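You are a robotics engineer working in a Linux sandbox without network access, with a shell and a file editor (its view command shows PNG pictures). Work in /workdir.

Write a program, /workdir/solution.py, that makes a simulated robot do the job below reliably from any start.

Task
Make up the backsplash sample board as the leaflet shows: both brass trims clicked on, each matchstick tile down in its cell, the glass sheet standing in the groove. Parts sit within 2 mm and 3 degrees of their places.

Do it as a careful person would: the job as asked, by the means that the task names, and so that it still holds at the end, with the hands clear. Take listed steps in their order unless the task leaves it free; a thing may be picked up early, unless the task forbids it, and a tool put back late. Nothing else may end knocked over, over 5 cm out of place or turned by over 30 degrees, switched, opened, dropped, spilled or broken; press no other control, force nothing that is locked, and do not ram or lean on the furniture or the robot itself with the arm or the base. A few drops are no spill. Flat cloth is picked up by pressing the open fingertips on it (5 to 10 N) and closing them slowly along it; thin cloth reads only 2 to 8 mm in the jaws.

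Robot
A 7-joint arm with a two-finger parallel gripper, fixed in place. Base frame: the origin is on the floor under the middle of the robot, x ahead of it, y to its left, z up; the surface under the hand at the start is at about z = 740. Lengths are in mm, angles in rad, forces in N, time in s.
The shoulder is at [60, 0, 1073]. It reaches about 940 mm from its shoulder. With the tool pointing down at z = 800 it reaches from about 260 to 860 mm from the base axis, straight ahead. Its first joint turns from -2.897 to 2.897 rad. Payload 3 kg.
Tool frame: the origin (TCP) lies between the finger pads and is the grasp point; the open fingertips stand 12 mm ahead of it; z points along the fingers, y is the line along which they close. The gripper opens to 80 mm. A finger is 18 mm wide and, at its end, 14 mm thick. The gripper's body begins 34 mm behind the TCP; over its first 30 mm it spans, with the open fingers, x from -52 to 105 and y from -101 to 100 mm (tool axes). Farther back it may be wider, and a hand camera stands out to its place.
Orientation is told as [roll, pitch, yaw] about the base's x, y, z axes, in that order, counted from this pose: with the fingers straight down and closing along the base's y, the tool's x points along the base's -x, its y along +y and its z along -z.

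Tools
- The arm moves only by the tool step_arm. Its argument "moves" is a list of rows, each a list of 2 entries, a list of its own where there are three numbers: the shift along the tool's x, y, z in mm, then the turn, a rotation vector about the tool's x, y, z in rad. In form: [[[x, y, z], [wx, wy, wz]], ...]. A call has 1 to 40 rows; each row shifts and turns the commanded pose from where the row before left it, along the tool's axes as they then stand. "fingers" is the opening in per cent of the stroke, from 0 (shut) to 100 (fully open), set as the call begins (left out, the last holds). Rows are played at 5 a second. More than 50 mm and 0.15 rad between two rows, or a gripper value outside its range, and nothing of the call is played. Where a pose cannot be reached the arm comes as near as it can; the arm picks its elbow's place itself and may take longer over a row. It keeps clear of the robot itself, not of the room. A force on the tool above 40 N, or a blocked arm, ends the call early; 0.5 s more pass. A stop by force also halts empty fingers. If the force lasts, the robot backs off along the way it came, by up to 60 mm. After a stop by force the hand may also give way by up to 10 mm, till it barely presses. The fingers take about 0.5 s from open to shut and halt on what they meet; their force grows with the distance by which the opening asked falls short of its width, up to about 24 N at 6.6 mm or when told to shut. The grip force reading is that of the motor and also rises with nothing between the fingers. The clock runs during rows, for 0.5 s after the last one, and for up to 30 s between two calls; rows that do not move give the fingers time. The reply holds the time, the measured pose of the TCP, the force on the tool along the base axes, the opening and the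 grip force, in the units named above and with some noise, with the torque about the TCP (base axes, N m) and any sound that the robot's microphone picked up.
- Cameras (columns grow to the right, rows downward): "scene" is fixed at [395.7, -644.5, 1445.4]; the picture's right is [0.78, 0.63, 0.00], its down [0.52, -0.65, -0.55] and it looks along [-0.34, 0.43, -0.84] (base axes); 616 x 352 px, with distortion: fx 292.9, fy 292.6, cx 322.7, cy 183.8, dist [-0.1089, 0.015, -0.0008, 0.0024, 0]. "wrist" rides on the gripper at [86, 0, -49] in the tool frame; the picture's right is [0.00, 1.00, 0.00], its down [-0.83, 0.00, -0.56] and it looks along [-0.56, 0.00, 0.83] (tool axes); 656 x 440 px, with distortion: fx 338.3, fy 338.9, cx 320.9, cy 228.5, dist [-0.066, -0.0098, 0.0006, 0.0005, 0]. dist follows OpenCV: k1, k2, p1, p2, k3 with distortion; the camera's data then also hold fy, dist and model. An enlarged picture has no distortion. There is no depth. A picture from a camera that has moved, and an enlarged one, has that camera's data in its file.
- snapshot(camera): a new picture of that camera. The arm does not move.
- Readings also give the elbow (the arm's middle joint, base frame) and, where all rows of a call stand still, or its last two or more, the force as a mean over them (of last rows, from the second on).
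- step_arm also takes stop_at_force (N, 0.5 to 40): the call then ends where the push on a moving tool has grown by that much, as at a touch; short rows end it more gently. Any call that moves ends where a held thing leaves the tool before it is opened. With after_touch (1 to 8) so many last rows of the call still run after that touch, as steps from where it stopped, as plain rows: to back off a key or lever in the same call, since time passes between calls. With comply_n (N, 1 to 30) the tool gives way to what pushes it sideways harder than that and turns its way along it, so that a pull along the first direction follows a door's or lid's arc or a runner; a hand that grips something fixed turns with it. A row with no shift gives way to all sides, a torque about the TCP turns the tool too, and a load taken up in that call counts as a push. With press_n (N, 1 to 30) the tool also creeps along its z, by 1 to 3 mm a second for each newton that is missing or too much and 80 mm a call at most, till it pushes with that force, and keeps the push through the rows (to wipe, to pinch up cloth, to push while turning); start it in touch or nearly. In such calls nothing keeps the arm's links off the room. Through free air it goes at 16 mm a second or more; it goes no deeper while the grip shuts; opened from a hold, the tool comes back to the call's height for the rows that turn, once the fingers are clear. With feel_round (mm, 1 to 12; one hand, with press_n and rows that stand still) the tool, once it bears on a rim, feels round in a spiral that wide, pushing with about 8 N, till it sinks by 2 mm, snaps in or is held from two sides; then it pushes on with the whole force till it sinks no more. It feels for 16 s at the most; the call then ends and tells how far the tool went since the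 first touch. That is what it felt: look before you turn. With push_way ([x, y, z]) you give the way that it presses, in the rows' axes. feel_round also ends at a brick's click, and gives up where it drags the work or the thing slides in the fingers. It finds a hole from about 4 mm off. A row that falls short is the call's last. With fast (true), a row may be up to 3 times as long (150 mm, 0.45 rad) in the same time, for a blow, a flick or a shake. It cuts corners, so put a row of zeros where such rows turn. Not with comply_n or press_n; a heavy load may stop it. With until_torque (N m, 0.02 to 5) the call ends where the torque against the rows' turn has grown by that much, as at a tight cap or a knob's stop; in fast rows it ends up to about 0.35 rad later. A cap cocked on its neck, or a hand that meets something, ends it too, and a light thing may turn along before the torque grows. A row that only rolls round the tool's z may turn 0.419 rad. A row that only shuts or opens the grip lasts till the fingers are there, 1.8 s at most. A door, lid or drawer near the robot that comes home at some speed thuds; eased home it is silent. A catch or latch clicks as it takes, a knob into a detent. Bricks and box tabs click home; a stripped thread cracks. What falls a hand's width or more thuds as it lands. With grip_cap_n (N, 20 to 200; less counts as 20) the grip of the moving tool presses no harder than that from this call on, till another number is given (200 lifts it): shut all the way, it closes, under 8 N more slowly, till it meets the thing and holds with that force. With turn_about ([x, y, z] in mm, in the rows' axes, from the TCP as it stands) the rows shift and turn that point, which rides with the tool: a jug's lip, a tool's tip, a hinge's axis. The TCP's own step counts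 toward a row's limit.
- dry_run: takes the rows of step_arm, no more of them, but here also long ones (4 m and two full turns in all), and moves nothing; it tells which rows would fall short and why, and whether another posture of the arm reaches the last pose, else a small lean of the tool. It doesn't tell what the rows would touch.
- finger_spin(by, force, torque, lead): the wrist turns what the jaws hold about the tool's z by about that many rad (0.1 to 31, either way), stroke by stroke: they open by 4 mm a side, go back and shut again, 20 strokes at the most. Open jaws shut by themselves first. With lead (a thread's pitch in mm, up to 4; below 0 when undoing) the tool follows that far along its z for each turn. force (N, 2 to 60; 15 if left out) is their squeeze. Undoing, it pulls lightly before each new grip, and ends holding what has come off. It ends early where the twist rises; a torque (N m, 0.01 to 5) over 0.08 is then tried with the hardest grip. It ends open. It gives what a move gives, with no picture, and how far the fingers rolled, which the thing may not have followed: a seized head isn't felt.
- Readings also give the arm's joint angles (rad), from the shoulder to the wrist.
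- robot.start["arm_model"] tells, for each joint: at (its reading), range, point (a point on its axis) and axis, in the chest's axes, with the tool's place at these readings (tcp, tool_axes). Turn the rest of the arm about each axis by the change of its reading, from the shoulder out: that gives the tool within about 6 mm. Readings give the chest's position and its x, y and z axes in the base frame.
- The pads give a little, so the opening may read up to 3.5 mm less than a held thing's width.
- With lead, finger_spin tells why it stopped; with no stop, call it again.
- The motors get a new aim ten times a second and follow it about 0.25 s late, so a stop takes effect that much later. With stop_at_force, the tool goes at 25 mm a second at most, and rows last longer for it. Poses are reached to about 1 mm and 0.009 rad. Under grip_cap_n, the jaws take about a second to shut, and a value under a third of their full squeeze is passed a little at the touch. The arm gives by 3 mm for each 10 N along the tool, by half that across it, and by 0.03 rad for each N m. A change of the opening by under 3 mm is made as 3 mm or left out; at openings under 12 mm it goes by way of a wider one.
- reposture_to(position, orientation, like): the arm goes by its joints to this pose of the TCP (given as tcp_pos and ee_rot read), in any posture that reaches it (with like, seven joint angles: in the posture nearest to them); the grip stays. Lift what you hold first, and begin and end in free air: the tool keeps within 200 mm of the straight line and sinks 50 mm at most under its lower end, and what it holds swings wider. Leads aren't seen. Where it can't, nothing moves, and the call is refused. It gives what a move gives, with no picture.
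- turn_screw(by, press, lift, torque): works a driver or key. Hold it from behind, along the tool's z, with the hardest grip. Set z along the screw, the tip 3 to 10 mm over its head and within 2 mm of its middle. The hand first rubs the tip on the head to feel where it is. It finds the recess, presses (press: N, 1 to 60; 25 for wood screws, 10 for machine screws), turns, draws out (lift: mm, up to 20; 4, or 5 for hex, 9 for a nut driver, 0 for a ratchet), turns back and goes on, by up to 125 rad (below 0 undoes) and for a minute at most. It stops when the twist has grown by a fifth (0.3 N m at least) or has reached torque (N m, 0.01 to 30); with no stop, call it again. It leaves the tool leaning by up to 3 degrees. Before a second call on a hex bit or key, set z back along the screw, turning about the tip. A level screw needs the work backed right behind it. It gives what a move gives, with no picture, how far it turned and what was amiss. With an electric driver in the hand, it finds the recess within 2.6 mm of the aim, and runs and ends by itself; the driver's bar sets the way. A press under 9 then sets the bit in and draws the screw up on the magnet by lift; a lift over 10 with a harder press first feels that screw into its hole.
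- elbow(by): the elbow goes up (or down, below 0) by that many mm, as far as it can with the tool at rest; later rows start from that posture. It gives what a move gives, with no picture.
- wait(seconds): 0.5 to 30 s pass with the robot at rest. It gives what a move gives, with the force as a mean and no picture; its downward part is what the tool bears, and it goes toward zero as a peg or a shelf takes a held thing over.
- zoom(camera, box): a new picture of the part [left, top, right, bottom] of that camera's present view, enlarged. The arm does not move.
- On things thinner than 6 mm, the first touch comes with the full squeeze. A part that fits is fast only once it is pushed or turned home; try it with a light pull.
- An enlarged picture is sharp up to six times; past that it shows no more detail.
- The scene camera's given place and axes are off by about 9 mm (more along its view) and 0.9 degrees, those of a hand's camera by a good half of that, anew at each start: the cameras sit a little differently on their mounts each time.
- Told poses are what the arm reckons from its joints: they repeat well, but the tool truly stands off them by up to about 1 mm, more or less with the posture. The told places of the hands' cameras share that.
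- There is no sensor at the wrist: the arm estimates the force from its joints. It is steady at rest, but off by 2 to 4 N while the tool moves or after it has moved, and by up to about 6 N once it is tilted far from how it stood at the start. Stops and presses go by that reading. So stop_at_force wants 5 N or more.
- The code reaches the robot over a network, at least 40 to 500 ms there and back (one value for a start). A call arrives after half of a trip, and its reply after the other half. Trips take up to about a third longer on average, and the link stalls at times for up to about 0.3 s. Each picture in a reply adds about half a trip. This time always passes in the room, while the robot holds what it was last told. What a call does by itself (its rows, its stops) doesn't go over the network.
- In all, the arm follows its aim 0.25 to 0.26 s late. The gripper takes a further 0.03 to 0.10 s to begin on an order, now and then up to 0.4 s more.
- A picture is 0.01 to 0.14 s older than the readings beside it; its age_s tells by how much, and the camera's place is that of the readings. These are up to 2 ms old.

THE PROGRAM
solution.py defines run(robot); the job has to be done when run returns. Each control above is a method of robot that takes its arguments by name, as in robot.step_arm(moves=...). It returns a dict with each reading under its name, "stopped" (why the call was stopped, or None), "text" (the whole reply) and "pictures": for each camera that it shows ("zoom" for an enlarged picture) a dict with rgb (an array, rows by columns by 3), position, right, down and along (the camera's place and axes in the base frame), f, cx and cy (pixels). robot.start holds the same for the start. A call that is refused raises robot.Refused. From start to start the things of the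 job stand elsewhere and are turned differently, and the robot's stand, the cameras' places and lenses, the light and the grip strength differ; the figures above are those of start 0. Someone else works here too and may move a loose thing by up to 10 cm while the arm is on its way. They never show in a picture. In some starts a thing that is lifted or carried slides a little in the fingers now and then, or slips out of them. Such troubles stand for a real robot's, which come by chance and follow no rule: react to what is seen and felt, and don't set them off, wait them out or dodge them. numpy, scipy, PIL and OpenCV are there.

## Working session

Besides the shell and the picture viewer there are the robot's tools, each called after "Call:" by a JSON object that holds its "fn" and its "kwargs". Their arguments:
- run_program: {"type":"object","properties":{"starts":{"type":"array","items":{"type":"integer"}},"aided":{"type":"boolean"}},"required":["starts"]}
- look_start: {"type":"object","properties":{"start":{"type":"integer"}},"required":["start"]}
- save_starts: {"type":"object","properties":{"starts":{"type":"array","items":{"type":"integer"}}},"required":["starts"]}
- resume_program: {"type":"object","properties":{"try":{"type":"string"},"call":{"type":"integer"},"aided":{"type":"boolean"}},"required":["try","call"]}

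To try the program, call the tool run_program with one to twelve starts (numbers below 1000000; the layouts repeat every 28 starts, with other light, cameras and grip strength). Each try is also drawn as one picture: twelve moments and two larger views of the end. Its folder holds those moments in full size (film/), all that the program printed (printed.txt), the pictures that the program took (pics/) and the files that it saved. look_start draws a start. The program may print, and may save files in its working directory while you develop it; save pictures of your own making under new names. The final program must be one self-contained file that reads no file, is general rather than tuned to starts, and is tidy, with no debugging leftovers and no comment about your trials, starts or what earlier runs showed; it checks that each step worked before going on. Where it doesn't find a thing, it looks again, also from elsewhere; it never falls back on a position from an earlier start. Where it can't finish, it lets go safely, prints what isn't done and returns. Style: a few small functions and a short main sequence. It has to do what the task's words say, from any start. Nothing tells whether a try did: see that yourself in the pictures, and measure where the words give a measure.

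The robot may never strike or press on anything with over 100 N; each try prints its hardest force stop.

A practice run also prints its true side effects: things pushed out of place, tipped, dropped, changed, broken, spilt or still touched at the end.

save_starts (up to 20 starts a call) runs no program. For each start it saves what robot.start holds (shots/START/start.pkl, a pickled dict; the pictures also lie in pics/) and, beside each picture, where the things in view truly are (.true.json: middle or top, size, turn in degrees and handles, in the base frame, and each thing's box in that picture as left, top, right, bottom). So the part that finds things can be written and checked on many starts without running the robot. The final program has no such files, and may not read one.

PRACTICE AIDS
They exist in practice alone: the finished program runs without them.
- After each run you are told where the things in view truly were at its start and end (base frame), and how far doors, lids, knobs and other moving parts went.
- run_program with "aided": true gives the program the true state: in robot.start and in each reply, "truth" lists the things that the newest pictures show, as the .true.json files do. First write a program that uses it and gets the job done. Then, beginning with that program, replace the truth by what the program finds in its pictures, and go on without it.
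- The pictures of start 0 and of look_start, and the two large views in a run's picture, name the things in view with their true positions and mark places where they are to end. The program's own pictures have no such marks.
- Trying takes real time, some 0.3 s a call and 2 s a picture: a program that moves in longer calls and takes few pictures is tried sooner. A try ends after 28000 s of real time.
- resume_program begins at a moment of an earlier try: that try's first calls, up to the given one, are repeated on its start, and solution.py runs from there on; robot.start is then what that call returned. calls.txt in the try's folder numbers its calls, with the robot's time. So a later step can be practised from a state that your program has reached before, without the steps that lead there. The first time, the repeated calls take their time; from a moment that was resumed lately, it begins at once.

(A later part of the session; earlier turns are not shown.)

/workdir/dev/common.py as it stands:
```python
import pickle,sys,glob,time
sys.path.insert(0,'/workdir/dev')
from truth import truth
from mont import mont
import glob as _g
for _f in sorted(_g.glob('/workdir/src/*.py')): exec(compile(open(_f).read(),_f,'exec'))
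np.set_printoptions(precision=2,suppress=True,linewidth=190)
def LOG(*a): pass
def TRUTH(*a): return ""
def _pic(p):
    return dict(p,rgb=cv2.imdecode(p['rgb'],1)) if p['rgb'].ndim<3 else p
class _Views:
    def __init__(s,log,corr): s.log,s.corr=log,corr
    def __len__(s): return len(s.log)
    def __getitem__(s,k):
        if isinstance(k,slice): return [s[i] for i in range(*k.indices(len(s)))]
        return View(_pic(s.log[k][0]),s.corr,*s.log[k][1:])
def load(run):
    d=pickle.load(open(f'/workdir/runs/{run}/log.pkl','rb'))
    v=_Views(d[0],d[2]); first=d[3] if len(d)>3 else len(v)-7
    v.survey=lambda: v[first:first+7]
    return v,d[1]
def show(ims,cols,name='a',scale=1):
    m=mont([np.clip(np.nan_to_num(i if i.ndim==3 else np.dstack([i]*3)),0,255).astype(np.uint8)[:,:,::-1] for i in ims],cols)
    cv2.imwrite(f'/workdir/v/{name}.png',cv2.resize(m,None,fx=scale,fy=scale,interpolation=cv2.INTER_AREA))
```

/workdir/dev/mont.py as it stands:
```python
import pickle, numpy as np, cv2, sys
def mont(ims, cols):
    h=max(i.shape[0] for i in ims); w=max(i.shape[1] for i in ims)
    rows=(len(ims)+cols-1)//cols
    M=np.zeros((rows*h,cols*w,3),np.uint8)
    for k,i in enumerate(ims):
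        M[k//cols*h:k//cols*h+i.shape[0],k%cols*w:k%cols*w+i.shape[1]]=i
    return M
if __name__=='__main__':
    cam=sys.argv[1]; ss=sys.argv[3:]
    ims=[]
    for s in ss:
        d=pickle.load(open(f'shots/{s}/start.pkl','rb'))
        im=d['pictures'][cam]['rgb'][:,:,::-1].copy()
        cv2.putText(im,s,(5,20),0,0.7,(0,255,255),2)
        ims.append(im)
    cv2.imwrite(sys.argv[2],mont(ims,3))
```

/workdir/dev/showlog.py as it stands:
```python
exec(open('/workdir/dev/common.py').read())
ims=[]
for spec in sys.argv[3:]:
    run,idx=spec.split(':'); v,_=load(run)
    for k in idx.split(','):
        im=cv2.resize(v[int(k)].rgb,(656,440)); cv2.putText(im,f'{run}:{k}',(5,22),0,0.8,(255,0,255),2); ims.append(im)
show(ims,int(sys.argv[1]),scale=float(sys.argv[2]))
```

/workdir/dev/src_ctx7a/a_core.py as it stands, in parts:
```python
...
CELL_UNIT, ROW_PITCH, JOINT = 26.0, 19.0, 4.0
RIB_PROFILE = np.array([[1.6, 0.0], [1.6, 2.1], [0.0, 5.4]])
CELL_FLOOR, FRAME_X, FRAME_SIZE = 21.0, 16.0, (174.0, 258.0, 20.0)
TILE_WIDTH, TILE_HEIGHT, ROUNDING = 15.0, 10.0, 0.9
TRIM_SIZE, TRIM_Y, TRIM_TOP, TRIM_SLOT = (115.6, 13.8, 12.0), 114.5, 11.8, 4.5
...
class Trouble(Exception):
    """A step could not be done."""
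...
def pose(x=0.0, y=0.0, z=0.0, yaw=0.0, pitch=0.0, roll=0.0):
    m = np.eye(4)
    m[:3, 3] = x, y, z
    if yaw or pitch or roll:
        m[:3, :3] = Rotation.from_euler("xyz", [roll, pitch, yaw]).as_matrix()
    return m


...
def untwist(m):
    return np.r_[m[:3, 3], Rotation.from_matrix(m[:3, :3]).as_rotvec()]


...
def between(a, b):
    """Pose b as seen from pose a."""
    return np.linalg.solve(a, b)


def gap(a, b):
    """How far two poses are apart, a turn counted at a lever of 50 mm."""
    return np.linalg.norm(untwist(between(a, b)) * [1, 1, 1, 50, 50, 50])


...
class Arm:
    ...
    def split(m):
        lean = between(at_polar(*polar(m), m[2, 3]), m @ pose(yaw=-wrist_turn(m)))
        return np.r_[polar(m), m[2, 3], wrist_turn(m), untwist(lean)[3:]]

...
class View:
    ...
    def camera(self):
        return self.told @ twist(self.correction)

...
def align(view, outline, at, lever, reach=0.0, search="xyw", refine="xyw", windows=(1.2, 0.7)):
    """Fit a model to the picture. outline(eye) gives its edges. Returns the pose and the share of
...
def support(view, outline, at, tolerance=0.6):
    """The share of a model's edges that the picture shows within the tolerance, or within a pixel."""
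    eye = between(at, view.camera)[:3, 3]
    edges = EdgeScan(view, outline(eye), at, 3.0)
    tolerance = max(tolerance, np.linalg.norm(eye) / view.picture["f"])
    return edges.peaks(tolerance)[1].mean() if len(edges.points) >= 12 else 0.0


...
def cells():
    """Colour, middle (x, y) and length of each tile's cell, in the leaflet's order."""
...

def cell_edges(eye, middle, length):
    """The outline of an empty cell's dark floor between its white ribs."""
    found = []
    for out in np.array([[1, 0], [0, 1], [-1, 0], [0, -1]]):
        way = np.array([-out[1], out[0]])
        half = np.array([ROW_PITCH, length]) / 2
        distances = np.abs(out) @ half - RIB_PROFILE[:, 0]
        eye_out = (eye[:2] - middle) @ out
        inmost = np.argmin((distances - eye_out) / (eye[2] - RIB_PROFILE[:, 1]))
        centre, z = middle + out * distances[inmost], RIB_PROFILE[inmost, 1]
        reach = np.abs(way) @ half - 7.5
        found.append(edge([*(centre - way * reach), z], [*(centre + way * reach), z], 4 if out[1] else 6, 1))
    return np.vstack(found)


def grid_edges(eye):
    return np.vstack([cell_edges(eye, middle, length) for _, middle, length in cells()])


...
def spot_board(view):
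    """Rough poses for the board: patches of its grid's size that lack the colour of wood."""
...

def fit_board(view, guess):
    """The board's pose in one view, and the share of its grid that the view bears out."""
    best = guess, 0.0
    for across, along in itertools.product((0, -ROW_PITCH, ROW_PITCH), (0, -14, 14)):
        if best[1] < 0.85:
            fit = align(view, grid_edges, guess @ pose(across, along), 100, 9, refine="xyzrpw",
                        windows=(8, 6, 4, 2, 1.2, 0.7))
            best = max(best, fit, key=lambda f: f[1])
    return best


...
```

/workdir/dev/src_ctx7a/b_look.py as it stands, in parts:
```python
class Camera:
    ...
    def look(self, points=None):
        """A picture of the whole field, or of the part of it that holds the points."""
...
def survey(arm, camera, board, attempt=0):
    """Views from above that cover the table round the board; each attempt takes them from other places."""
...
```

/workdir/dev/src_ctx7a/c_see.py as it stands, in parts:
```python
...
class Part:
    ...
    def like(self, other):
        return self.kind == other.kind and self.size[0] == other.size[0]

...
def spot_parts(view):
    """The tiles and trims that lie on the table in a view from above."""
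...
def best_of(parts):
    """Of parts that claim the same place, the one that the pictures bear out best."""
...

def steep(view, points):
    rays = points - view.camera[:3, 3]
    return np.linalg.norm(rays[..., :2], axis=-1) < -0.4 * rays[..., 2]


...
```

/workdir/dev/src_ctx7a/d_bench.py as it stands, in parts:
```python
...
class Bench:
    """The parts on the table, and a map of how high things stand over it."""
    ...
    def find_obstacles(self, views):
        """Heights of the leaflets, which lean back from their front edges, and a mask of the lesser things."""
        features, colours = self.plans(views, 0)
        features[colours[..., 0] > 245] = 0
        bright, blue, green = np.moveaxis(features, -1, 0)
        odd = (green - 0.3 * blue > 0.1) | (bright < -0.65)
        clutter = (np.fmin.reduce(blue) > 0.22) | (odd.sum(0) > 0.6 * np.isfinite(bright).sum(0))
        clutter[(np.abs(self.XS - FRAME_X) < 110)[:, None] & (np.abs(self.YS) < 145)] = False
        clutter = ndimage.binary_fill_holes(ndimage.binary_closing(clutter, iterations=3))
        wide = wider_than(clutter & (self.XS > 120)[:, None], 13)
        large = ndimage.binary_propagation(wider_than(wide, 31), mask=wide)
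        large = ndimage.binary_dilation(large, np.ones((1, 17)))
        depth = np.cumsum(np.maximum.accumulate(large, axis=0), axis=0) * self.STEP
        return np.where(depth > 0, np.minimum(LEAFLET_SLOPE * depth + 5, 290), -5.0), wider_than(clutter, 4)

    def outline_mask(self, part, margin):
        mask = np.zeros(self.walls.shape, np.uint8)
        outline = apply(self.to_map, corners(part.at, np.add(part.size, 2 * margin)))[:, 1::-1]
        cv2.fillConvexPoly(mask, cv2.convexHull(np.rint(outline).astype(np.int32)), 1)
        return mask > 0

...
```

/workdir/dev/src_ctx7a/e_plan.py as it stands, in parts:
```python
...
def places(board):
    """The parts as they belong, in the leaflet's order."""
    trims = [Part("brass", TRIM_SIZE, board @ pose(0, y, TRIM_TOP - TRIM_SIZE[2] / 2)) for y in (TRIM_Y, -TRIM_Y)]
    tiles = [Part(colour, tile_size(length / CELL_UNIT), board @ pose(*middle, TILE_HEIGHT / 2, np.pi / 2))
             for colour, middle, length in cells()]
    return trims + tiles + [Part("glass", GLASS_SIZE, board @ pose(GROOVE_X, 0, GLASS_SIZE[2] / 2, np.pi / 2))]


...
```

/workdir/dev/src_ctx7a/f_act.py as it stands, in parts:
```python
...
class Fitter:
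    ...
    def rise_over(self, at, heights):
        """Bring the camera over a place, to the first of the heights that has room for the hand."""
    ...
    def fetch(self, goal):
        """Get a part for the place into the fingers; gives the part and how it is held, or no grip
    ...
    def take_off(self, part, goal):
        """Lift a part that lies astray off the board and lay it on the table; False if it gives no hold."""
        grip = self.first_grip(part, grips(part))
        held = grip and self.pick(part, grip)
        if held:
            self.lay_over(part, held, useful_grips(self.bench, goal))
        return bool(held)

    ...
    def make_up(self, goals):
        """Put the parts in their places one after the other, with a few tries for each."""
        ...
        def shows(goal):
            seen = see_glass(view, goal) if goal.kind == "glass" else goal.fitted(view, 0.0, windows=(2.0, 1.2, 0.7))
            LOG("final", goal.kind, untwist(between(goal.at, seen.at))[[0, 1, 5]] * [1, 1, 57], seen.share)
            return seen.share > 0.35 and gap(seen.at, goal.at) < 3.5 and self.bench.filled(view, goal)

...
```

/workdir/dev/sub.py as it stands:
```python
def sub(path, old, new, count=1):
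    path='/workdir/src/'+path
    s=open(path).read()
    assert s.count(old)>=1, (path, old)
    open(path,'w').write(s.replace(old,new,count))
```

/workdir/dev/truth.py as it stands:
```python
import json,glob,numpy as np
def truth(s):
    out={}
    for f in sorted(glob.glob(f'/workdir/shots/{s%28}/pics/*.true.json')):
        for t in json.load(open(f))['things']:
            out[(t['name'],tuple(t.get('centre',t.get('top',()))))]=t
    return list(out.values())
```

View /workdir/v/a.png

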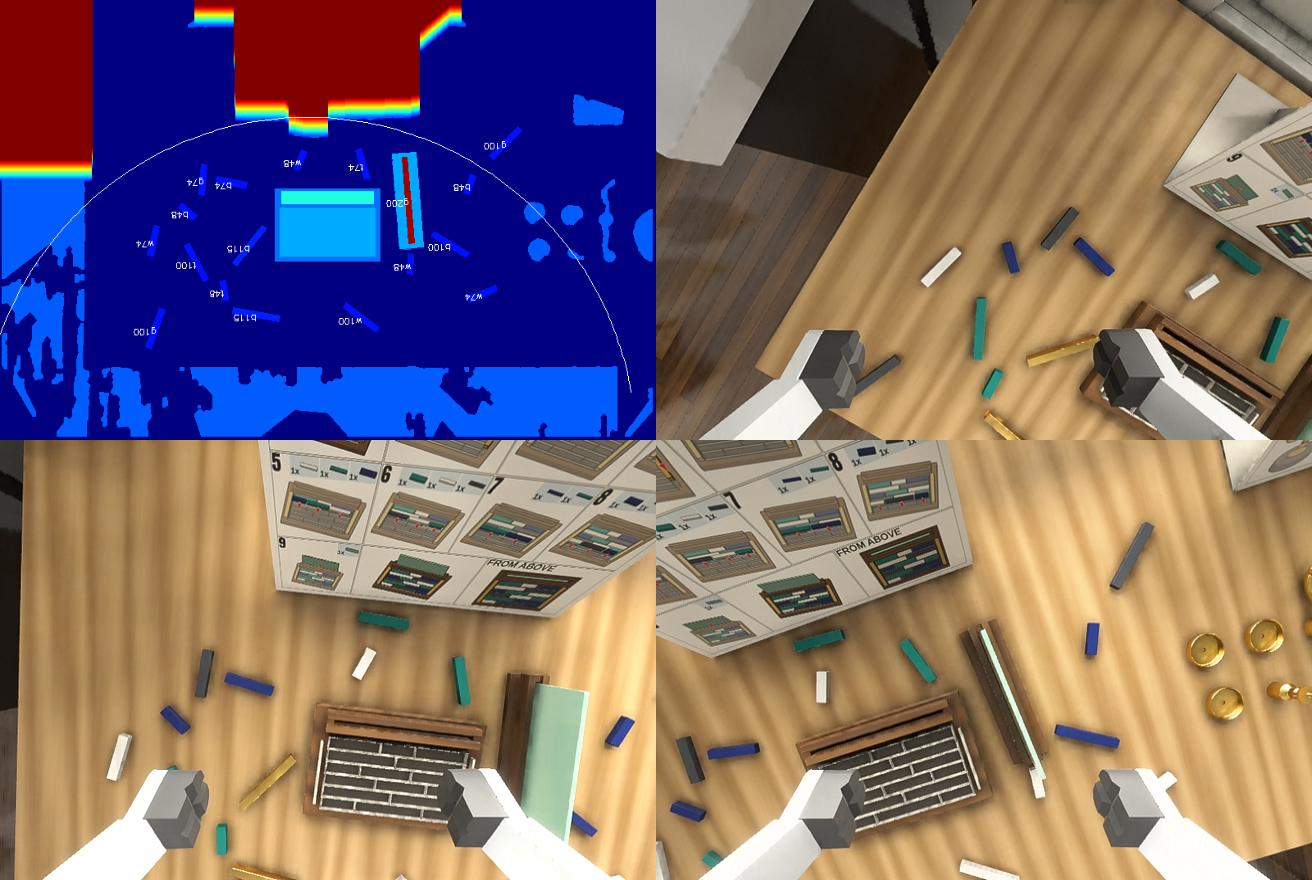

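```bash
cd /workdir; python dev/ev.py 040_start28:0,3,15,16 70 | cut -c1-260; python dev/ev.py 040_start42:12,16 40 | cut -c1-260
```

```text
040_start28 ===== 0 brass 115.6 call 30
grip [708.26 334.29] 729.38 [0. 0.] 13.8 27.8 turn 0.77
v15 hover brass [ 0.05 -0.1 0.45] 1.0 0
gripped 13.8 13.3 35.0 0.21
v16 in hand [ 0.52 0.11 -12.05] [ 0.52 0.11 -0.43] 1.0 0.75 0.97
 EVENT 38 75.8 None stopped in row 6: the held thing left the tool; the commanded pose is now the measured one [707.7, 330.2, 834.4] 0.0
TROUBLE the arm did not get where it was sent t: 75.8 | tcp_pos: [707.7, 330.2, 834.4] | ee_rot: [-0.002, 0.002, 1.237] | force: [0.6, 0.5, 0.1] | torque: [-0.01, 0.19, -
v17 fallen? 0.0 [-3.92 0.67 11.4 ] 0.84
grip [626.96 363.88] 673.68 [0. 0.] 13.8 27.8 turn 0.64
v18 hover brass [-1.88 0.33 -0.07] 1.0 0
gripped 13.8 13.3 34.9 -0.24 UPSET
layover [638.29 348.15] UPSET
down [-0.21 0.25 -0.24] 757.9 [-0.3, 0.3, 0.9] False
slide [631.75 359.02 763.46] 675.12 by [-10.32 17.13 -7. ] turn 1.55 tilt 0.2 refused 0
touched True 0.06 [ 0.23 0.08 -0. ] [-1.5, 0.0, 2.3]
slid [0.7, 0.6, 0.9] None
v19 fallen? 0.0 [ 0.28 -0.89 11.4 ] 0.78
grip [632.1 356.72] 674.2 [0. 0.] 12.0 26.0 turn -0.02
v20 hover brass [-0.02 0.03 -0.24] 1.0 0
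gripped 12.0 10.9 34.9 -0.58 UPSET
layover [638.29 348.15] UPSET
down [0.46 0.19 0.12] 759.7 [0.6, 0.2, 2.5] False
slide [632.21 358.25 765.26] 675.1 by [-10.32 17.13 -7. ] turn 1.55 tilt 0.2 refused 0
touched True 0.06 [-0.16 0.5 0.15] [0.1, -0.2, 1.6]
slid [0.5, -0.1, 1.0] None
v21 fallen? 0.0 [ 0.28 0.43 11.4 ] 0.74
grip [636.29 354.37] 676.52 [ 8. -0.] 13.8 27.8 turn 3.13
v22 hover brass [-0.06 -0.35 0.2 ] 1.0 1
gripped 13.8 13.3 35.3 -0.55
v23 in hand [ 8.27 -0.02 -9.97] [ 0.27 -0.02 0.88] 1.0 0.63 0.97
v24 in hand [ 8.28 -0.01 -9.88] [0.01 0.01 0.09] 1.0 0.84 1.0
down [0.51 0.39 0.28] 779.4 [-1.4, 1.2, 0.5] False
 EVENT 98 182.1 snap stopped in row 12: the force on the tool changed by as much as was asked; the commanded pose now lies on the row's line, as far along as the tool got
pressed 0.38 [-0.7, -1.1, 2.4] 1 tilt 0.0
040_start28 ===== 3 white 48.0 call 134
grip [ 691.67 -264.66] 684.88 [ 8. -0.] 15.0 29.0 turn 2.38
v32 hover white [-0.76 -0.74 -0.48] 1.0 0
gripped 15.0 13.7 34.8 -0.58
v33 in hand [ 8.67 -0.01 -13.32] [ 0.67 -0.01 -0.5 ] 0.98 0.77 0.98
v34 in hand [ 8.5 0.02 -13.23] [-0.17 0.03 0.08] 1.0 0.66 1.0
down [ 0.16 0.36 -0.53] 791.0 [-0.1, 0.0, 1.1] False
pressed 5.47 [-0.2, 0.7, 1.0] 2 tilt 0.0
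v35 laid [ 0.33 0.58 -0.16] 0.59 [1.06 0.19 0.02]
v36 NOT SEATED [-0.28 -0.76 -0.45] 1.0 True
sweep [33. -0. 18.6] 0.0 True None
sweep [-33. -0. 18.6] 0.0 True None
sweep [ 0. 14.5 18.6] 0.0 True None
sweep [ 0. -6.69 22.88] 0.55 True None
pressed 4.71 [-0.1, 0.6, 1.7] 2 tilt 0.0
v37 laid [-0.08 -0.79 0.18] 0.86 [1.06 0.19 0.02]
v38 NOT SEATED [-0.23 0.78 0.09] 0.7 True
sweep [33. -0. 18.6] 0.0 True None
sweep [-33. -0. 18.6] 0.0 True None
sweep [ 0. 14.5 18.6] 0.0 True None
sweep [ 0. -6.69 22.88] 0.55 True None
pressed 4.79 [0.8, 0.4, 0.7] 2 tilt 0.0
v39 laid [0.38 0.78 0.19] 0.95 [1.06 0.19 0.02]
v40 NOT SEATED [0.88 0.57 0.29] 0.7 True
sweep [33. -0. 18.6] 0.0 True None
sweep [-33. -0. 18.6] 0.0 True None
sweep [ 0. 14.5 18.6] 0.0 True None
sweep [ 0. -6.69 22.88] 0.55 True None
pressed 4.54 [-1.5, 0.5, 3.1] 2 tilt 0.0
v41 laid [-0.01 -0.93 0.22] 0.75 [1.06 0.19 0.02]
v42 NOT SEATED [-0.32 -1.83 -0.17] 1.0 True
sweep [33. -0. 18.6] 0.0 True None
sweep [-33. -0. 18.6] 0.0 True None
sweep [ 0. 14.5 18.6] 0.0 True None
sweep [ 0. -6.69 22.88] 0.55 True None
pressed 4.35 [0.2, -0.3, 1.6] 2 tilt 0.0
v43 laid [-0.1 -1.09 -1.01] 0.82 [1.06 0.19 0.02]
v44 NOT SEATED [-0.33 -1.98 0.04] 1.0 True
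grip [631.76 0.69] 571.76 [0. 0.] 48.0 62.0 turn 3.14
gripped 48.0 46.8 35.2 0.18
layover [485. 0.81]
down [0.6 0.19 3.73] 758.9 [-1.5, 0.3, 2.8] True
TROUBLE it did not go home t: 549.5 | tcp_pos: [485.1, 0.3, 792.4] | ee_rot: [0.0, -0.002, 3.141] | force: [0.2, 0.9, -0.8] | torque: [-0.06, 0.19, 0.03] | width: 53.8 | 
grip [485. 0.81] 425.0 [0. 0.] 48.0 62.0 turn 3.14
v45 hover white [0. 4.13 0.12] 1.0 0
gripped 48.0 47.2 35.3 -0.44
v46 in hand [ 1.42 0.03 -10.29] [ 1.42 0.03 -0.33] 0.73 0.48 0.86
v47 in hand [ 0.41 0.02 -10.32] [-1.01 -0.02 -0.02] 1.0 0.41 0.75
down [-0.37 0.04 -0.33] 784.0 [-0.4, 0.7, 2.0] False
pressed 0.17 [-0.2, 1.1, 3.2] 2 tilt 0.0
v48 laid [ 0.19 -0.49 0.16] 1.0 [1.06 0.19 0.02]
040_start28 ===== 15 white 48.0 call 491
slide [ 751.42 -135.06 766.31] 704.49 by [ 7.81 71.58 -1.2 ] turn 0.42 tilt 0.28 refused 0
touched True -0.18 [ 0.65 0.08 -0.29] [-0.5, 0.8, 1.8]
slid [-1.3, -0.8, -0.9] None
v94 fallen? 0.01 [ 85.27 -55.74 22. ] 0.32
slide [ 737.39 -126.11 767.12] 689.03 by [ 6.65 63.65 -1.2 ] turn 0.44 tilt 0.41 refused 0
touched True 0.31 [ 0.2 -0.15 0.22] [-1.3, 0.5, 0.6]
slid [-2.0, 1.8, 0.1] None
v95 fallen? 0.01 [ 87.88 -76.01 22. ] 0.57
slide [760.88 -95.18 763.81] 707.31 by [14.63 37.23 -1.2 ] turn 0.39 tilt 0.18 refused 0
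touched True 0.06 [-0.01 -0.49 -0.05] [0.2, -0.1, 1.6]
slid [-0.7, -0.7, 3.3] None
v96 fallen? 0.0 [103.23 -43.78 4. ] 0.66
grip [769.05 -61.39] 711.7 [0. 0.] 15.0 29.0 turn -0.28
v97 hover white [-0.51 -0.27 0.06] 1.0 0
gripped 15.0 14.0 35.4 -0.35
v98 in hand [ 0.14 0.02 -10.12] [ 0.14 0.02 -0.06] 1.0 0.75 1.0
v99 in hand [-0.23 0.04 -9.99] [-0.36 0.02 0.13] 1.0 0.68 1.0
down [ 0.42 -0.3 -0.07] 784.0 [0.0, -0.4, 2.1] False
pressed 0.13 [-2.2, -0.9, 4.8] 2 tilt 0.0
v100 laid [ 0.2 -1.34 0.06] 1.0 [1.06 0.19 0.02]
040_start28 ===== 16 grey 100.0 call 536
grip [ 749.6 -423.85] 809.44 [-26. 0.] 15.0 29.0 turn 0.83
v101 hover None [-0.52 0.8 0.11] 1.0 0
gripped 15.0 14.0 35.3 -0.34
v102 in hand [ 26. 0.04 -10.18] [ 0. 0.04 -0.12] 1.0 0.82 1.0
v103 in hand [ 26.47 0.1 -10.42] [ 0.47 0.06 -0.24] 1.0 0.75 1.0
down [ 0.71 0.36 -0.2 ] 784.0 [0.0, 1.3, 1.2] False
pressed -0.1 [-0.1, 1.0, 1.4] 2 tilt 0.0
v104 laid [-0.43 -0.11 0.14] 0.68 [0.14 0.23 0.04]
040_start42 ===== 12 teal 48.0 call 332
grip [438.95 202.58] 429.7 [0. 0.] 15.0 29.0 turn -0.38
v94 hover teal [ 4.24 0.31 -0.57] 0.82 0
PICK FAILED stopped in row 2: the force on the tool changed by as much as was asked; the commanded pose now lies on the row's line, as far along as the tool got
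v95 fallen? 0.0 [ 0. 0. 15.] 0.0
grip [437.87 202.8 ] 428.86 [ 8. -0.] 15.0 29.0 turn 2.77
v96 hover teal [ 0.69 -0.16 -0.64] 0.86 1
PICK FAILED stopped in row 2: the force on the tool changed by as much as was asked; the commanded pose now lies on the row's line, as far along as the tool got
v97 fallen? 0.0 [ 0. 0. 15.] 0.0
grip [438.08 202.82] 429.04 [8. 0.] 15.0 22.0 turn -0.38
v98 hover teal [ 0.37 0.01 -0.21] 0.8 2
PICK FAILED stopped in row 3: the force on the tool changed by as much as was asked; the commanded pose now lies on the row's line, as far along as the tool got
v99 fallen? 0.0 [ 0. 0. 15.] 0.0
grip [438.5 202.69] 429.35 [0. 0.] 15.0 29.0 turn 2.76
v100 hover teal [ 0.68 -0.12 -0.47] 0.89 3
PICK FAILED stopped in row 4: the force on the tool changed by as much as was asked; the commanded pose now lies on the row's line, as far along as the tool got
v101 fallen? 0.0 [ 0. 0. 15.] 0.0
grip [438.47 202.84] 429.4 [-8. 0.] 15.0 22.0 turn -0.4
v102 hover teal [-0.1 0.02 -0.13] 0.82 4
gripped 15.0 13.8 37.6 -0.28
v103 in hand [ 8.14 0.32 -13.33] [ 0.14 0.32 -0.21] 0.82 0.57 0.82
v104 in hand [ 8.18 0.26 -13.3 ] [ 0.04 -0.06 0.04] 0.95 0.59 0.98
down [-0.16 0.17 -0.41] 784.0 [0.2, 0.9, 0.6] False
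 EVENT 380 838.8 None stopped in row 1: the force on the tool passed its limit at 40 N (the readings are from after the stop); the commanded pose is now the measured one 
pressed 0.19 [-0.2, 0.9, 1.6] 2 tilt 0.0
v105 laid [-0.08 -0.31 0.92] 1.0 [0.21 1.24 0.87]
040_start42 ===== 16 grey 100.0 call 449
survey again
v119 v120 ..v124 v125 fallen? 0.03 [ -61.99 -122.24 16.8 ] 0.45
fallen? 0.2 [-8.66 56.97 15. ] 0.82
fallen? 0.0 [-0.93 -4.38 15. ] 0.68
fallen? 0.0 [ 3.46 -0.97 15. ] 0.5
fallen? 0.04 [ 22.36 117.08 16.8 ] 0.59
fallen? 0.25 [ 29.75 -50.78 15. ] 0.98
fallen? 0.04 [ 31.55 -134.78 13.4 ] 0.43
grip [446.26 259.65] 465.42 [0. 0.] 15.0 29.0 turn 1.07
v126 hover grey [-0.8 -1.03 0.09] 1.0 0
gripped 15.0 14.1 38.3 -0.31
v127 in hand [ 0.08 0.32 -10.58] [ 0.08 0.32 -0.49] 1.0 0.79 1.0
v128 in hand [-0.76 0.01 -9.15] [-0.83 -0.31 1.43] 1.0 0.75 0.97
SLID
v129 in hand [-0.65 0.04 -9.37] [ 0.11 0.03 -0.22] 1.0 0.75 0.97
down [-0.06 0.33 -0.29] 784.0 [1.1, 0.2, 0.7] False
pressed -0.19 [-0.3, -1.0, 1.5] 2 tilt 0.0
v130 laid [-0.06 -0.05 -0.01] 0.89 [0.08 0.22 0.03]
```

```bash
cd /workdir; python dev/ev.py 040_start35 040_start40 040_start41 040_start46 040_start47 040_start48; cat dev/ev.py; cat dev/t_bench.py
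```

```text
040_start35 0:rp 3:tr 8:sl 16:sl 18:ge
040_start40 1:hn,sl2 18:ge
040_start41 0:f40,rp 18:ge
040_start46 10:sl 14:sl 15:sl 16:sl 18:ge
040_start47 1:sl 4:pf 6:tr,slip2 8:sv,sl2 9:rp 14:sl2 16:sl 18:ge
040_start48 1:sl2 5:sl 14:sl 16:SLID 18:ge
import sys,re
def sections(run):
    out=[];cur=['head']
    for l in open(f'/workdir/runs/{run}/log.txt'):
        l=l.rstrip()
        if l.startswith('====='): out.append(cur);cur=[]
        cur.append(l)
    out.append(cur); return out
if __name__=='__main__':
  if ':' in sys.argv[1]:
    n=int(sys.argv[2]) if len(sys.argv)>2 and sys.argv[2].isdigit() else 40
    for spec in [a for a in sys.argv[1:] if ':' in a]:
        run,idx=spec.split(':')
        for k in idx.split(','):
            L=[];v=''
            for l in sections(run)[int(k)+1]:
                if l.startswith('  view'): v+='v'+l.split()[1]+' '; continue
                if l.startswith('final'): continue
                l=re.sub(r'np.float64|array|\s(?=\s)','',l); l=re.sub(r' q \[.*','',l)
                if len(v)>24: v=v[:10]+'..'+v[-10:]
                L.append((v+l)[:170]); v=''
            print(run,'\n'.join(L[:n]))
  else:
    for run in sys.argv[1:]:
        run=run.split('/')[-1]; s=[]
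        for sec in sections(run)[1:]:
            t='\n'.join(sec)
            c={k:t.count(p) for k,p in dict(sv='survey again',pf='PICK FAILED',hn='hover None',ns='NOT SEATED',tr='TROUBLE',sl='\nslide',lo='layover',slip='left the tool',f40='limit at 40 N',sw='\nsweep',ge='glass error',up='UPSET',rp='reposture',SLID='SLID',inj='INJECT').items()}
            c={k:v for k,v in c.items() if v}
            if c: s.append(sec[0].split()[1]+':'+','.join(f'{k}{v if v>1 else ""}' for k,v in c.items()))
        print(run,' '.join(s))
exec(open('/workdir/dev/common.py').read())
from collections import Counter
ims=[]
for run in sys.argv[1:] or '010_start0 010_start4 010_start11 010_start19'.split():
    views,board=load(run); views=views.survey()
    t=time.time(); b=Bench(board,views); t1=time.time(); H=b.heights(); gl=[p for p in b.loose if p.kind=="glass"][0]
    want=Counter((c,l-4) for c,m,l in cells()); want[('brass',TRIM_SIZE[0])]=2
    have=Counter((p.kind,p.size[0]) for p in b.loose)
    print(run,'%.1f %.2f'%(t1-t,time.time()-t1),'glass',gl.at[:3,3],'%.1f %.2f'%(np.degrees(yaw_of(gl.at)),gl.share),'missing',dict(want-have),'extra',dict(have-want))
    im=np.dstack([np.clip(H*8+40,0,255),np.clip(H*2.5+12,0,255),np.clip(H,0,255)])[::-1,::-1]
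    ims.append(im)
show(ims,2 if len(ims)<5 else 4,scale=.7 if len(ims)<5 else .5)
```

```bash
cd /workdir; python dev/showlog.py 3 0.66 040_start28:34,35,36,38,44,45; sed -n '376,383p' runs/040_start42/calls.txt | cut -c1-420; grep -n "EVENT" runs/040_start42/log.txt | cut -c1-330; python dev/ev.py 040_start41:0 30;  grep -n "limit at 40" runs/040_start41/log.txt | cut -c1-330
```

```text
376 833.4 s step_arm
377 833.8 s zoom
378 835.4 s step_arm
379 837.6 s step_arm
380 838.8 s step_arm
381 840.1 s step_arm
382 842.6 s step_arm
383 843.7 s step_arm
34:  EVENT 46 108.6 snap stopped in row 13: the force on the tool changed by as much as was asked; the commanded pose now lies on the row's line, as far along as the tool got [582.3, 65.4, 785.5] 0.0
52:  EVENT 72 162.5 snap stopped in row 13: the force on the tool changed by as much as was asked; the commanded pose now lies on the row's line, as far along as the tool got [582.4, -164.1, 785.7] 0.0
113:  EVENT 154 319.7 None stopped in row 11: the held thing left the tool; the commanded pose is now the measured one [501.8, 241.5, 810.0] 0.0
299:  EVENT 380 838.8 None stopped in row 1: the force on the tool passed its limit at 40 N (the readings are from after the stop); the commanded pose is now the measured one [572.5, -119.8, 783.7] 20.8
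040_start41 ===== 0 brass 115.6 call 30
reposture [0.14, -0.222, -0.031, 2.457, -0.017, 0.911, 0.019] [-0.22 -0.07 0.33 -0.01 0. -0. ] None
grip [369.6 370.13] 482.54 [0. 0.] 13.8 27.8 turn -1.18
v15 hover brass [-0.74 -0.97 -1.13] 0.92 0
gripped 13.8 13.4 32.3 0.54
v16 in hand [ 0.82 0.18 -13.09] [ 0.82 0.18 -1.15] 0.98 0.79 0.98
v17 in hand [ 0.71 0.13 -13.11] [-0.1 -0.05 -0.03] 1.0 0.76 1.0
down [ 0.25 -0.02 3.06] 779.89 [0.5, 2.3, -0.6] True
 EVENT 48 105.1 snap stopped in row 12: the force on the tool passed its limit at 40 N (the readings are from after the stop); the commanded pose is now the measured one 
pressed 0.95 [0.6, 0.5, 0.6] 1 tilt 0.0
35:  EVENT 48 105.1 snap stopped in row 12: the force on the tool passed its limit at 40 N (the readings are from after the stop); the commanded pose is now the measured one [532.4, 165.3, 785.9] 0.0
```

View /workdir/v/a.png

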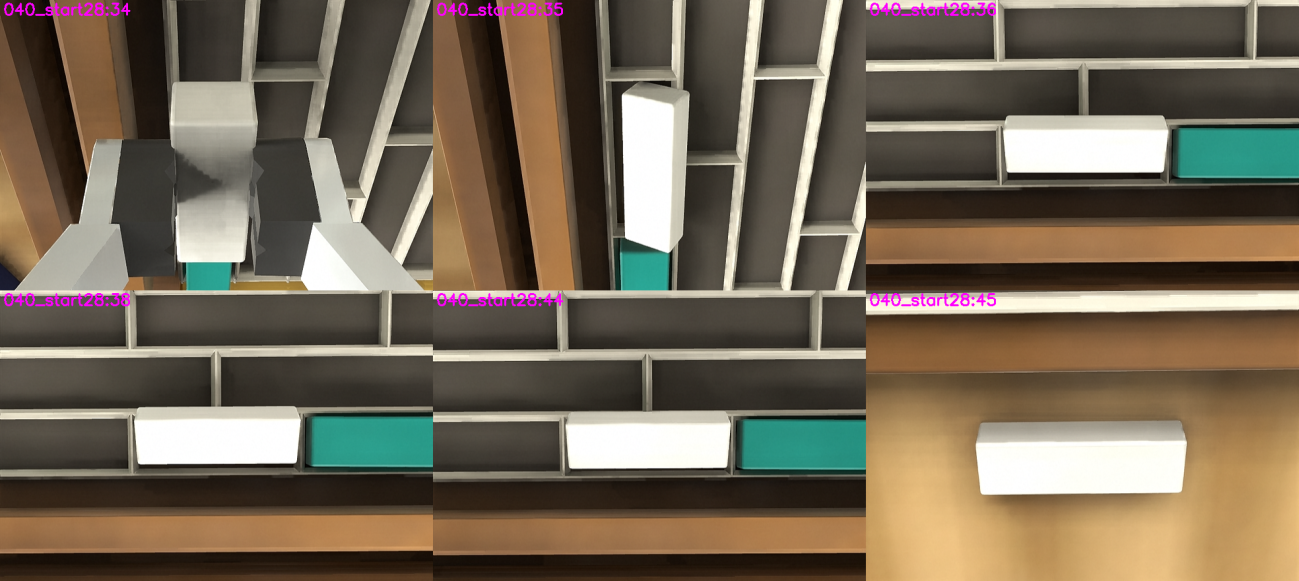

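```bash
cd /workdir; cat dev/sub.py; cat > /tmp/p1.py <<'EOF'
exec(open('/workdir/dev/sub.py').read())
import glob
def where(text):
    return [f.split('/')[-1] for f in sorted(glob.glob('/workdir/src/*.py')) if text in open(f).read()]
def s(old,new):
    f=where(old); assert len(f)==1,(old,f); sub(f[0],old,new)
s('''RIB_PROFILE = np.array([[1.6, 0.0], [1.6, 2.1], [0.0, 5.4]])
''','''RIB_PROFILE, JOINT_PROFILE = np.array([[1.6, 0.0], [1.6, 2.1], [0.0, 5.4]]), np.array([[2.3, 9.7]])
''')
s('''def cell_edges(eye, middle, length):
    """The outline of an empty cell's dark floor between its white ribs."""
    found = []
''','''def cell_edges(eye, middle, length, filled):
    """The outline of an empty cell's dark floor between its white ribs, or of the top of its tile."""
    found, profile = [], JOINT_PROFILE if filled else RIB_PROFILE
''')
s('''half - RIB_PROFILE[:, 0]''','''half - profile[:, 0]''')
s('''(eye[2] - RIB_PROFILE[:, 1]))''','''(eye[2] - profile[:, 1]))''')
s('''RIB_PROFILE[inmost, 1]''','''profile[inmost, 1]''')
s('''4 if out[1] else 6, 1))''','''4 if out[1] else 6, not filled))''')
s('''def grid_edges(eye):
    return np.vstack([cell_edges(eye, middle, length) for _, middle, length in cells()])
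''','''def grid_edges(eye, filled=()):
    return np.vstack([cell_edges(eye, middle, length, k in filled) for k, (_, middle, length) in enumerate(cells())])
''')
s('''def fit_board(view, guess):
    """The board's pose in one view, and the share of its grid that the view bears out."""
''','''def fit_board(view, guess, filled=(), refine="xyzrpw"):
    """The board's pose in one view, and the share of its grid that the view bears out."""
''')
s('''            fit = align(view, grid_edges, guess @ pose(across, along), 100, 9, refine="xyzrpw",
                        windows=(8, 6, 4, 2, 1.2, 0.7))
''','''            fit = align(view, lambda eye: grid_edges(eye, filled), guess @ pose(across, along), 100, 9,
                        refine=refine, windows=(8, 6, 4, 2, 1.2, 0.7))
''')
# parts out of the leaflet's mask
s('''        clutter = ndimage.binary_fill_holes(ndimage.binary_closing(clutter, iterations=3))
''','''        clutter = ndimage.binary_fill_holes(ndimage.binary_closing(clutter, iterations=3))
        for part in seen_twice([part for view in views for part in spot_parts(view)]):
            clutter[self.outline_mask(part, 5.0)] = False
''')
s('''        mask = np.zeros(self.walls.shape, np.uint8)
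''','''        mask = np.zeros((len(self.XS), len(self.YS)), np.uint8)
''')
s('''def steep(view, points):
''','''def seen_twice(parts):
    """Those that two views show in the same spot, which a picture on the leaflet is not."""
    return [a for a in best_of(parts) if sum(a.like(b) and np.linalg.norm((a.at - b.at)[:2, 3]) < 4 for b in parts) > 1]


def steep(view, points):
''')
EOF
python /tmp/p1.py
cat > dev/t_track.py <<'EOF'
exec(open('/workdir/dev/common.py').read())
for run in sys.argv[1:]:
    run=run.split('/')[-1]
    views,board=load(run); v=views[len(views)-1]; t=time.time()
    out=[]
    for d in (pose(),pose(6,-5,0,0.03)):
        fit,share=fit_board(v,board@d,range(16),'xyw'); out.append((untwist(between(board,fit))[[0,1,5]]*[1,1,57],round(share,2)))
    t=time.time()-t
    others=[support(v,lambda e:grid_edges(e,range(16)),align(v,lambda e:grid_edges(e,range(16)),board@d,100,0,windows=(2,1.2,.7))[0]) for d in (pose(19),pose(-19),pose(0,26),pose(9,9))]
    g=[untwist(between(board,g))[[0,1,5]]*[1,1,57] for g in spot_board(v)]
    print(run,*out,np.round(others,2),'%.1fs'%t,len(g),g[:1])
EOF
python dev/t_track.py runs/040_start* runs/034_start*; python dev/t_bench.py 040_start42 040_start28 025_start14 040_start46
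```

```text
def sub(path, old, new, count=1):
    path='/workdir/src/'+path
    s=open(path).read()
    assert s.count(old)>=1, (path, old)
    open(path,'w').write(s.replace(old,new,count))
040_start28 (array([ 1.13, -0.36,  0.27]), np.float64(0.86)) (array([ 1.14, -0.36,  0.27]), np.float64(0.86)) [0.61 0.53 0.46 0.25] 0.5s 5 [array([ 0.72, -1.  , -0.02])]
040_start35 (array([-0.14,  0.38,  0.  ]), np.float64(0.67)) (array([-0.14,  0.38, -0.  ]), np.float64(0.67)) [0.49 0.48 0.47 0.15] 3.9s 4 [array([0.36, 0.05, 0.08])]
040_start40 (array([-0.28, -0.11,  0.01]), np.float64(0.83)) (array([-0.28, -0.09,  0.01]), np.float64(0.83)) [0.54 0.52 0.48 0.18] 3.8s 5 [array([-0.5 ,  0.7 ,  0.28])]
040_start41 (array([-0.73,  0.06,  0.09]), np.float64(0.79)) (array([-0.74,  0.06,  0.08]), np.float64(0.78)) [0.57 0.56 0.49 0.26] 3.7s 5 [array([ 1.22, -0.17,  0.09])]
040_start42 (array([-0.77,  0.47,  0.14]), np.float64(0.87)) (array([-0.77,  0.47,  0.14]), np.float64(0.87)) [0.59 0.57 0.53 0.26] 0.4s 4 [array([-0.48,  0.93,  0.04])]
040_start46 (array([-0.83, -0.43,  0.07]), np.float64(0.72)) (array([-0.84, -0.41,  0.06]), np.float64(0.71)) [0.44 0.48 0.42 0.23] 3.9s 4 [array([-0.46, -0.16,  0.08])]
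040_start47 (array([-0.23,  0.39,  0.07]), np.float64(0.75)) (array([-0.23,  0.45,  0.07]), np.float64(0.73)) [0.49 0.53 0.45 0.22] 3.6s 5 [array([-0.24,  0.35,  0.16])]
040_start48 (array([-0.64, -0.36,  0.4 ]), np.float64(0.55)) (array([-0.65, -0.36,  0.41]), np.float64(0.55)) [0.4  0.42 0.36 0.12] 4.0s 4 [array([ 2.24, -0.41, -0.06])]
034_start28 (array([-0.57, -0.32, -0.01]), np.float64(0.83)) (array([-0.56, -0.32, -0.01]), np.float64(0.83)) [0.63 0.55 0.48 0.23] 4.0s 4 [array([-0.29, -0.01,  0.12])]
034_start29 (array([-0.66,  0.3 ,  0.22]), np.float64(0.69)) (array([-0.66,  0.31,  0.22]), np.float64(0.69)) [0.43 0.48 0.46 0.15] 4.0s 5 [array([-0.07, -0.39,  0.18])]
034_start30 (array([-0.11,  0.22,  0.16]), np.float64(0.81)) (array([-0.1 ,  0.22,  0.16]), np.float64(0.81)) [0.59 0.56 0.53 0.22] 4.1s 2 [array([-0.43, -0.35,  0.08])]
034_start31 (array([ 0.41, -0.14,  0.25]), np.float64(0.83)) (array([ 0.41, -0.14,  0.26]), np.float64(0.83)) [0.53 0.52 0.49 0.29] 4.0s 3 [array([ 0.64, -0.46,  0.12])]
034_start33 (array([-0.47, -0.16, -0.09]), np.float64(0.91)) (array([-0.47, -0.16, -0.09]), np.float64(0.91)) [0.59 0.62 0.57 0.25] 0.5s 4 [array([-0.93, -0.06,  0.02])]
034_start34 (array([0.15, 0.03, 0.05]), np.float64(0.85)) (array([0.15, 0.05, 0.05]), np.float64(0.85)) [0.57 0.57 0.54 0.3 ] 0.6s 5 [array([ 2.55, -0.58,  0.14])]
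034_start35 (array([-1.07,  0.36,  0.18]), np.float64(0.73)) (array([-1.06,  0.37,  0.2 ]), np.float64(0.73)) [0.5  0.49 0.49 0.21] 4.0s 4 [array([-1.6 , -0.01,  0.09])]
034_start36 (array([-0.22,  0.21,  0.11]), np.float64(0.62)) (array([-0.23,  0.22,  0.11]), np.float64(0.62)) [0.37 0.42 0.37 0.18] 4.2s 4 [array([-0.13,  0.44, -0.06])]
034_start37 (array([-0.35, -0.04,  0.2 ]), np.float64(0.74)) (array([-0.36, -0.04,  0.2 ]), np.float64(0.74)) [0.5  0.53 0.47 0.25] 4.2s 3 [array([2.21, 0.99, 0.03])]
034_start38 (array([-0.36,  1.04,  0.08]), np.float64(0.85)) (array([-0.4 ,  1.03,  0.07]), np.float64(0.85)) [0.5  0.56 0.51 0.19] 1.0s 4 [array([0.57, 0.57, 0.21])]
034_start39 (array([ 0.83, -0.24,  0.2 ]), np.float64(0.68)) (array([ 0.83, -0.25,  0.21]), np.float64(0.68)) [0.46 0.52 0.47 0.16] 3.7s 2 [array([-0.08,  0.03, -0.06])]
034_start44 (array([-0.27,  0.21, -0.  ]), np.float64(0.91)) (array([-0.27,  0.21, -0.  ]), np.float64(0.91)) [0.62 0.57 0.55 0.29] 0.5s 5 [array([-0.45, -0.24,  0.29])]
040_start42 8.8 0.01 glass [ 658.63 -245.37  793.  ] 4.6 0.87 missing {} extra {('glass', 200.0): 1}
040_start28 13.3 0.01 glass [ 622.36 -189.54  793.  ] 0.8 0.00 missing {} extra {('glass', 200.0): 1}
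025_start14 11.0 0.01 glass [ 657.02 -245.96  793.  ] 4.6 0.00 missing {} extra {('brass', 115.6): 1, ('glass', 200.0): 1}
040_start46 10.1 0.01 glass [ 718.22 -253.27  793.  ] 2.0 1.00 missing {} extra {('glass', 200.0): 1}
```

View /workdir/v/a.png

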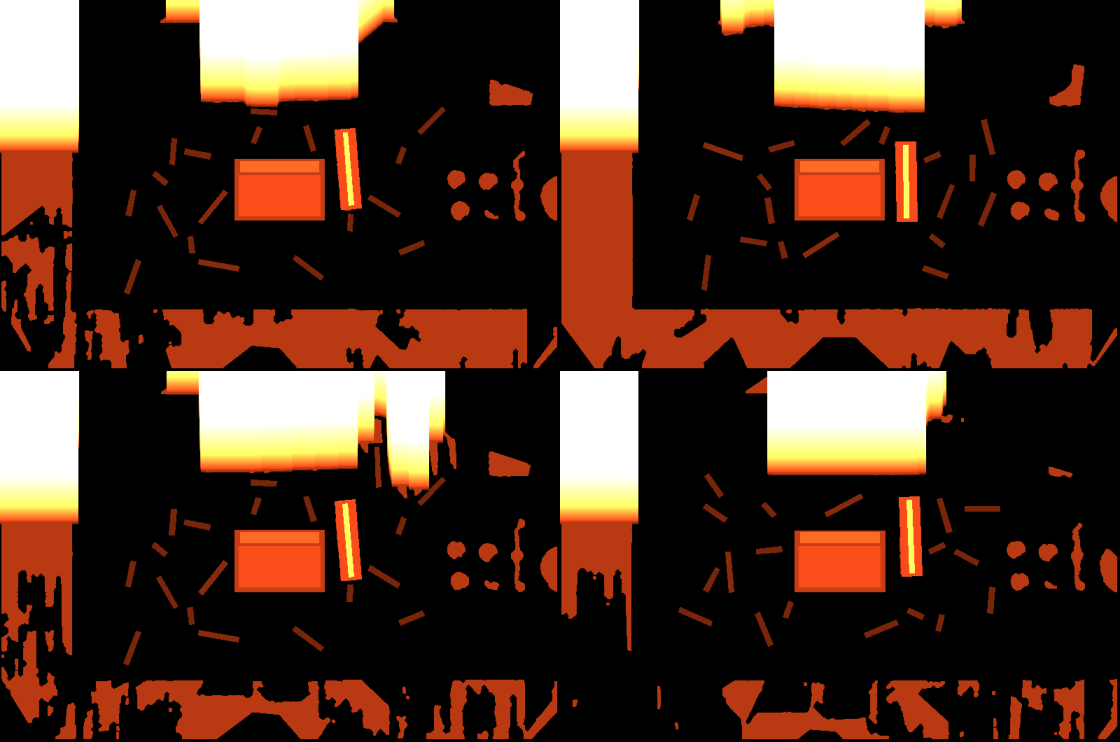

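```bash
cd /workdir; cat > /tmp/p2.py <<'EOF'
exec(open('/workdir/dev/sub.py').read())
import glob
def where(text):
    return [f.split('/')[-1] for f in sorted(glob.glob('/workdir/src/*.py')) if text in open(f).read()]
def s(old,new):
    f=where(old); assert len(f)==1,(old,f); sub(f[0],old,new)
EOF
cp /tmp/p2.py dev/s.py; cat >> /tmp/p2.py <<'EOF'
s('''        clutter = ndimage.binary_fill_holes(ndimage.binary_closing(clutter, iterations=3))
        for part in seen_twice([part for view in views for part in spot_parts(view)]):
            clutter[self.outline_mask(part, 5.0)] = False
''','''        for part in seen_twice([part for view in views for part in spot_parts(view)]):
            clutter[self.outline_mask(part, 9.0)] = False
        clutter = ndimage.binary_fill_holes(ndimage.binary_closing(clutter, iterations=3))
''')
s('''        self.loose, self.laid, self.colours = [], [], {}
''','''        self.goals, self.loose, self.laid, self.colours = places(board), [], [], {}
''')
s('''for view in views for cell in places(board)[2:-1]], axis=0)''','''for view in views for cell in self.goals[2:-1]], axis=0)''')
s('''    def plans(self, views, height):
''','''    def move_board(self, board):
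        for part in self.fittings[:3] + self.goals:
            part.at = board @ between(self.board, part.at)
        self.board = board

    def plans(self, views, height):
''')
s('''    def look_at_glass(self, glass):
''','''    def follow_board(self):
        """Look down on the board, which lies loose, and keep up with it if it has been shifted."""
        board, filled = self.bench.board, [k for k, goal in enumerate(self.bench.goals[2:]) if goal in self.bench.laid]
        for heights in ((380, 430), (210, 260, 330)):
            self.rise_over(board, heights)
            view = self.camera.look()
            guesses = [board] + [guess for guess in spot_board(view) if gap(guess, board) > 6][:2]
            fit, share = max((fit_board(view, guess, filled, "xyw") for guess in guesses), key=lambda f: f[1])
            LOG("board now", untwist(between(self.bench.board, fit))[[0, 1, 5]] * [1, 1, 57], share, len(guesses))
            board = fit if share > 0.52 else board
        if gap(board, self.bench.board) > 1.0:
            LOG("BOARD MOVED")
            self.bench.move_board(board)

    def look_at_glass(self, glass):
''')
s('''                return
            self.rise_over(goal.at, (190, 240, 300))
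''','''                return
            self.follow_board()
            self.rise_over(goal.at, (190, 240, 300))
''')
s('''                raise Trouble("it is not in its place")
        if self.take_off(seen, goal):
            raise Trouble("it did not go home")
''','''                raise Trouble("it is not in its place")
            if attempt in ((4,) if trim else (1, 4)) and self.take_off(seen, goal):
                raise Trouble("it did not go home")
''')
s('''        part, grip = self.fetch(goal)
        hand = grip and''','''        if goal.kind == "glass":
            self.follow_board()
        part, grip = self.fetch(goal)
        hand = grip and''')
s('''    def make_up(self, goals):
        """Put the parts in their places one after the other, with a few tries for each."""
        for goal in goals:
            LOG("=====", goals.index(goal),''','''    def make_up(self):
        """Put the parts in their places one after the other, with a few tries for each."""
        for goal in self.bench.goals:
            LOG("=====", self.bench.goals.index(goal),''')
s('''    def amiss(self, goals):
''','''    def amiss(self):
''')
s('''        return [goal for goal in goals if goal not in self.bench.laid or not shows(goal)]
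''','''        return [f"part {number} ({goal.kind})" for number, goal in enumerate(self.bench.goals, 1)
                if goal not in self.bench.laid or not shows(goal)]
''')
s('''        goals = places(board)
        fitter.make_up(goals)
        amiss = [f"part {goals.index(goal) + 1} ({goal.kind})" for goal in fitter.amiss(goals)]
''','''        fitter.make_up()
        amiss = fitter.amiss()
''')
EOF
python /tmp/p2.py; sed -i "s/INJECT')/INJECT',bm='BOARD MOVED')/" dev/ev.py; nproc
cat > dev/t_walls.py <<'EOF'
exec(open('/workdir/dev/common.py').read())
from collections import Counter
from multiprocessing import Pool
def one(run):
    run=run.split('/')[-1]
    views,board=load(run); b=Bench(board,views.survey()); H=b.heights()
    want=Counter((c,l-4) for c,m,l in cells()); want[('brass',TRIM_SIZE[0])]=2; want[('glass',200.)]=1
    have=Counter((p.kind,p.size[0]) for p in b.loose)
    im=np.dstack([np.clip(H*8+40,0,255),np.clip(H*2.5+12,0,255),np.clip(H,0,255)])[::-1,::-1][:400,60:740].copy()
    cv2.putText(im,run,(250,40),0,1.2,(0,0,255),3)
    return im,(run,dict(want-have),dict(have-want))
res=Pool(4).map(one,sys.argv[1:])
for im,r in res:
    if r[1] or r[2]: print(r)
show([r[0] for r in res],5,scale=.45)
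EOF
OMP_NUM_THREADS=1 python dev/t_walls.py runs/040_start* runs/034_start* runs/033_start* runs/025_start14 runs/025_start13
```

```text
2
('040_start35', {}, {('grey', 74.0): 1})
('040_start40', {}, {('brass', 115.6): 2})
('040_start47', {}, {('grey', 74.0): 1})
('034_start30', {}, {('brass', 115.6): 2})
('034_start36', {}, {('brass', 115.6): 1})
('034_start37', {}, {('white', 48.0): 1})
('033_start23', {}, {('grey', 74.0): 1})
('025_start14', {}, {('brass', 115.6): 1})
```

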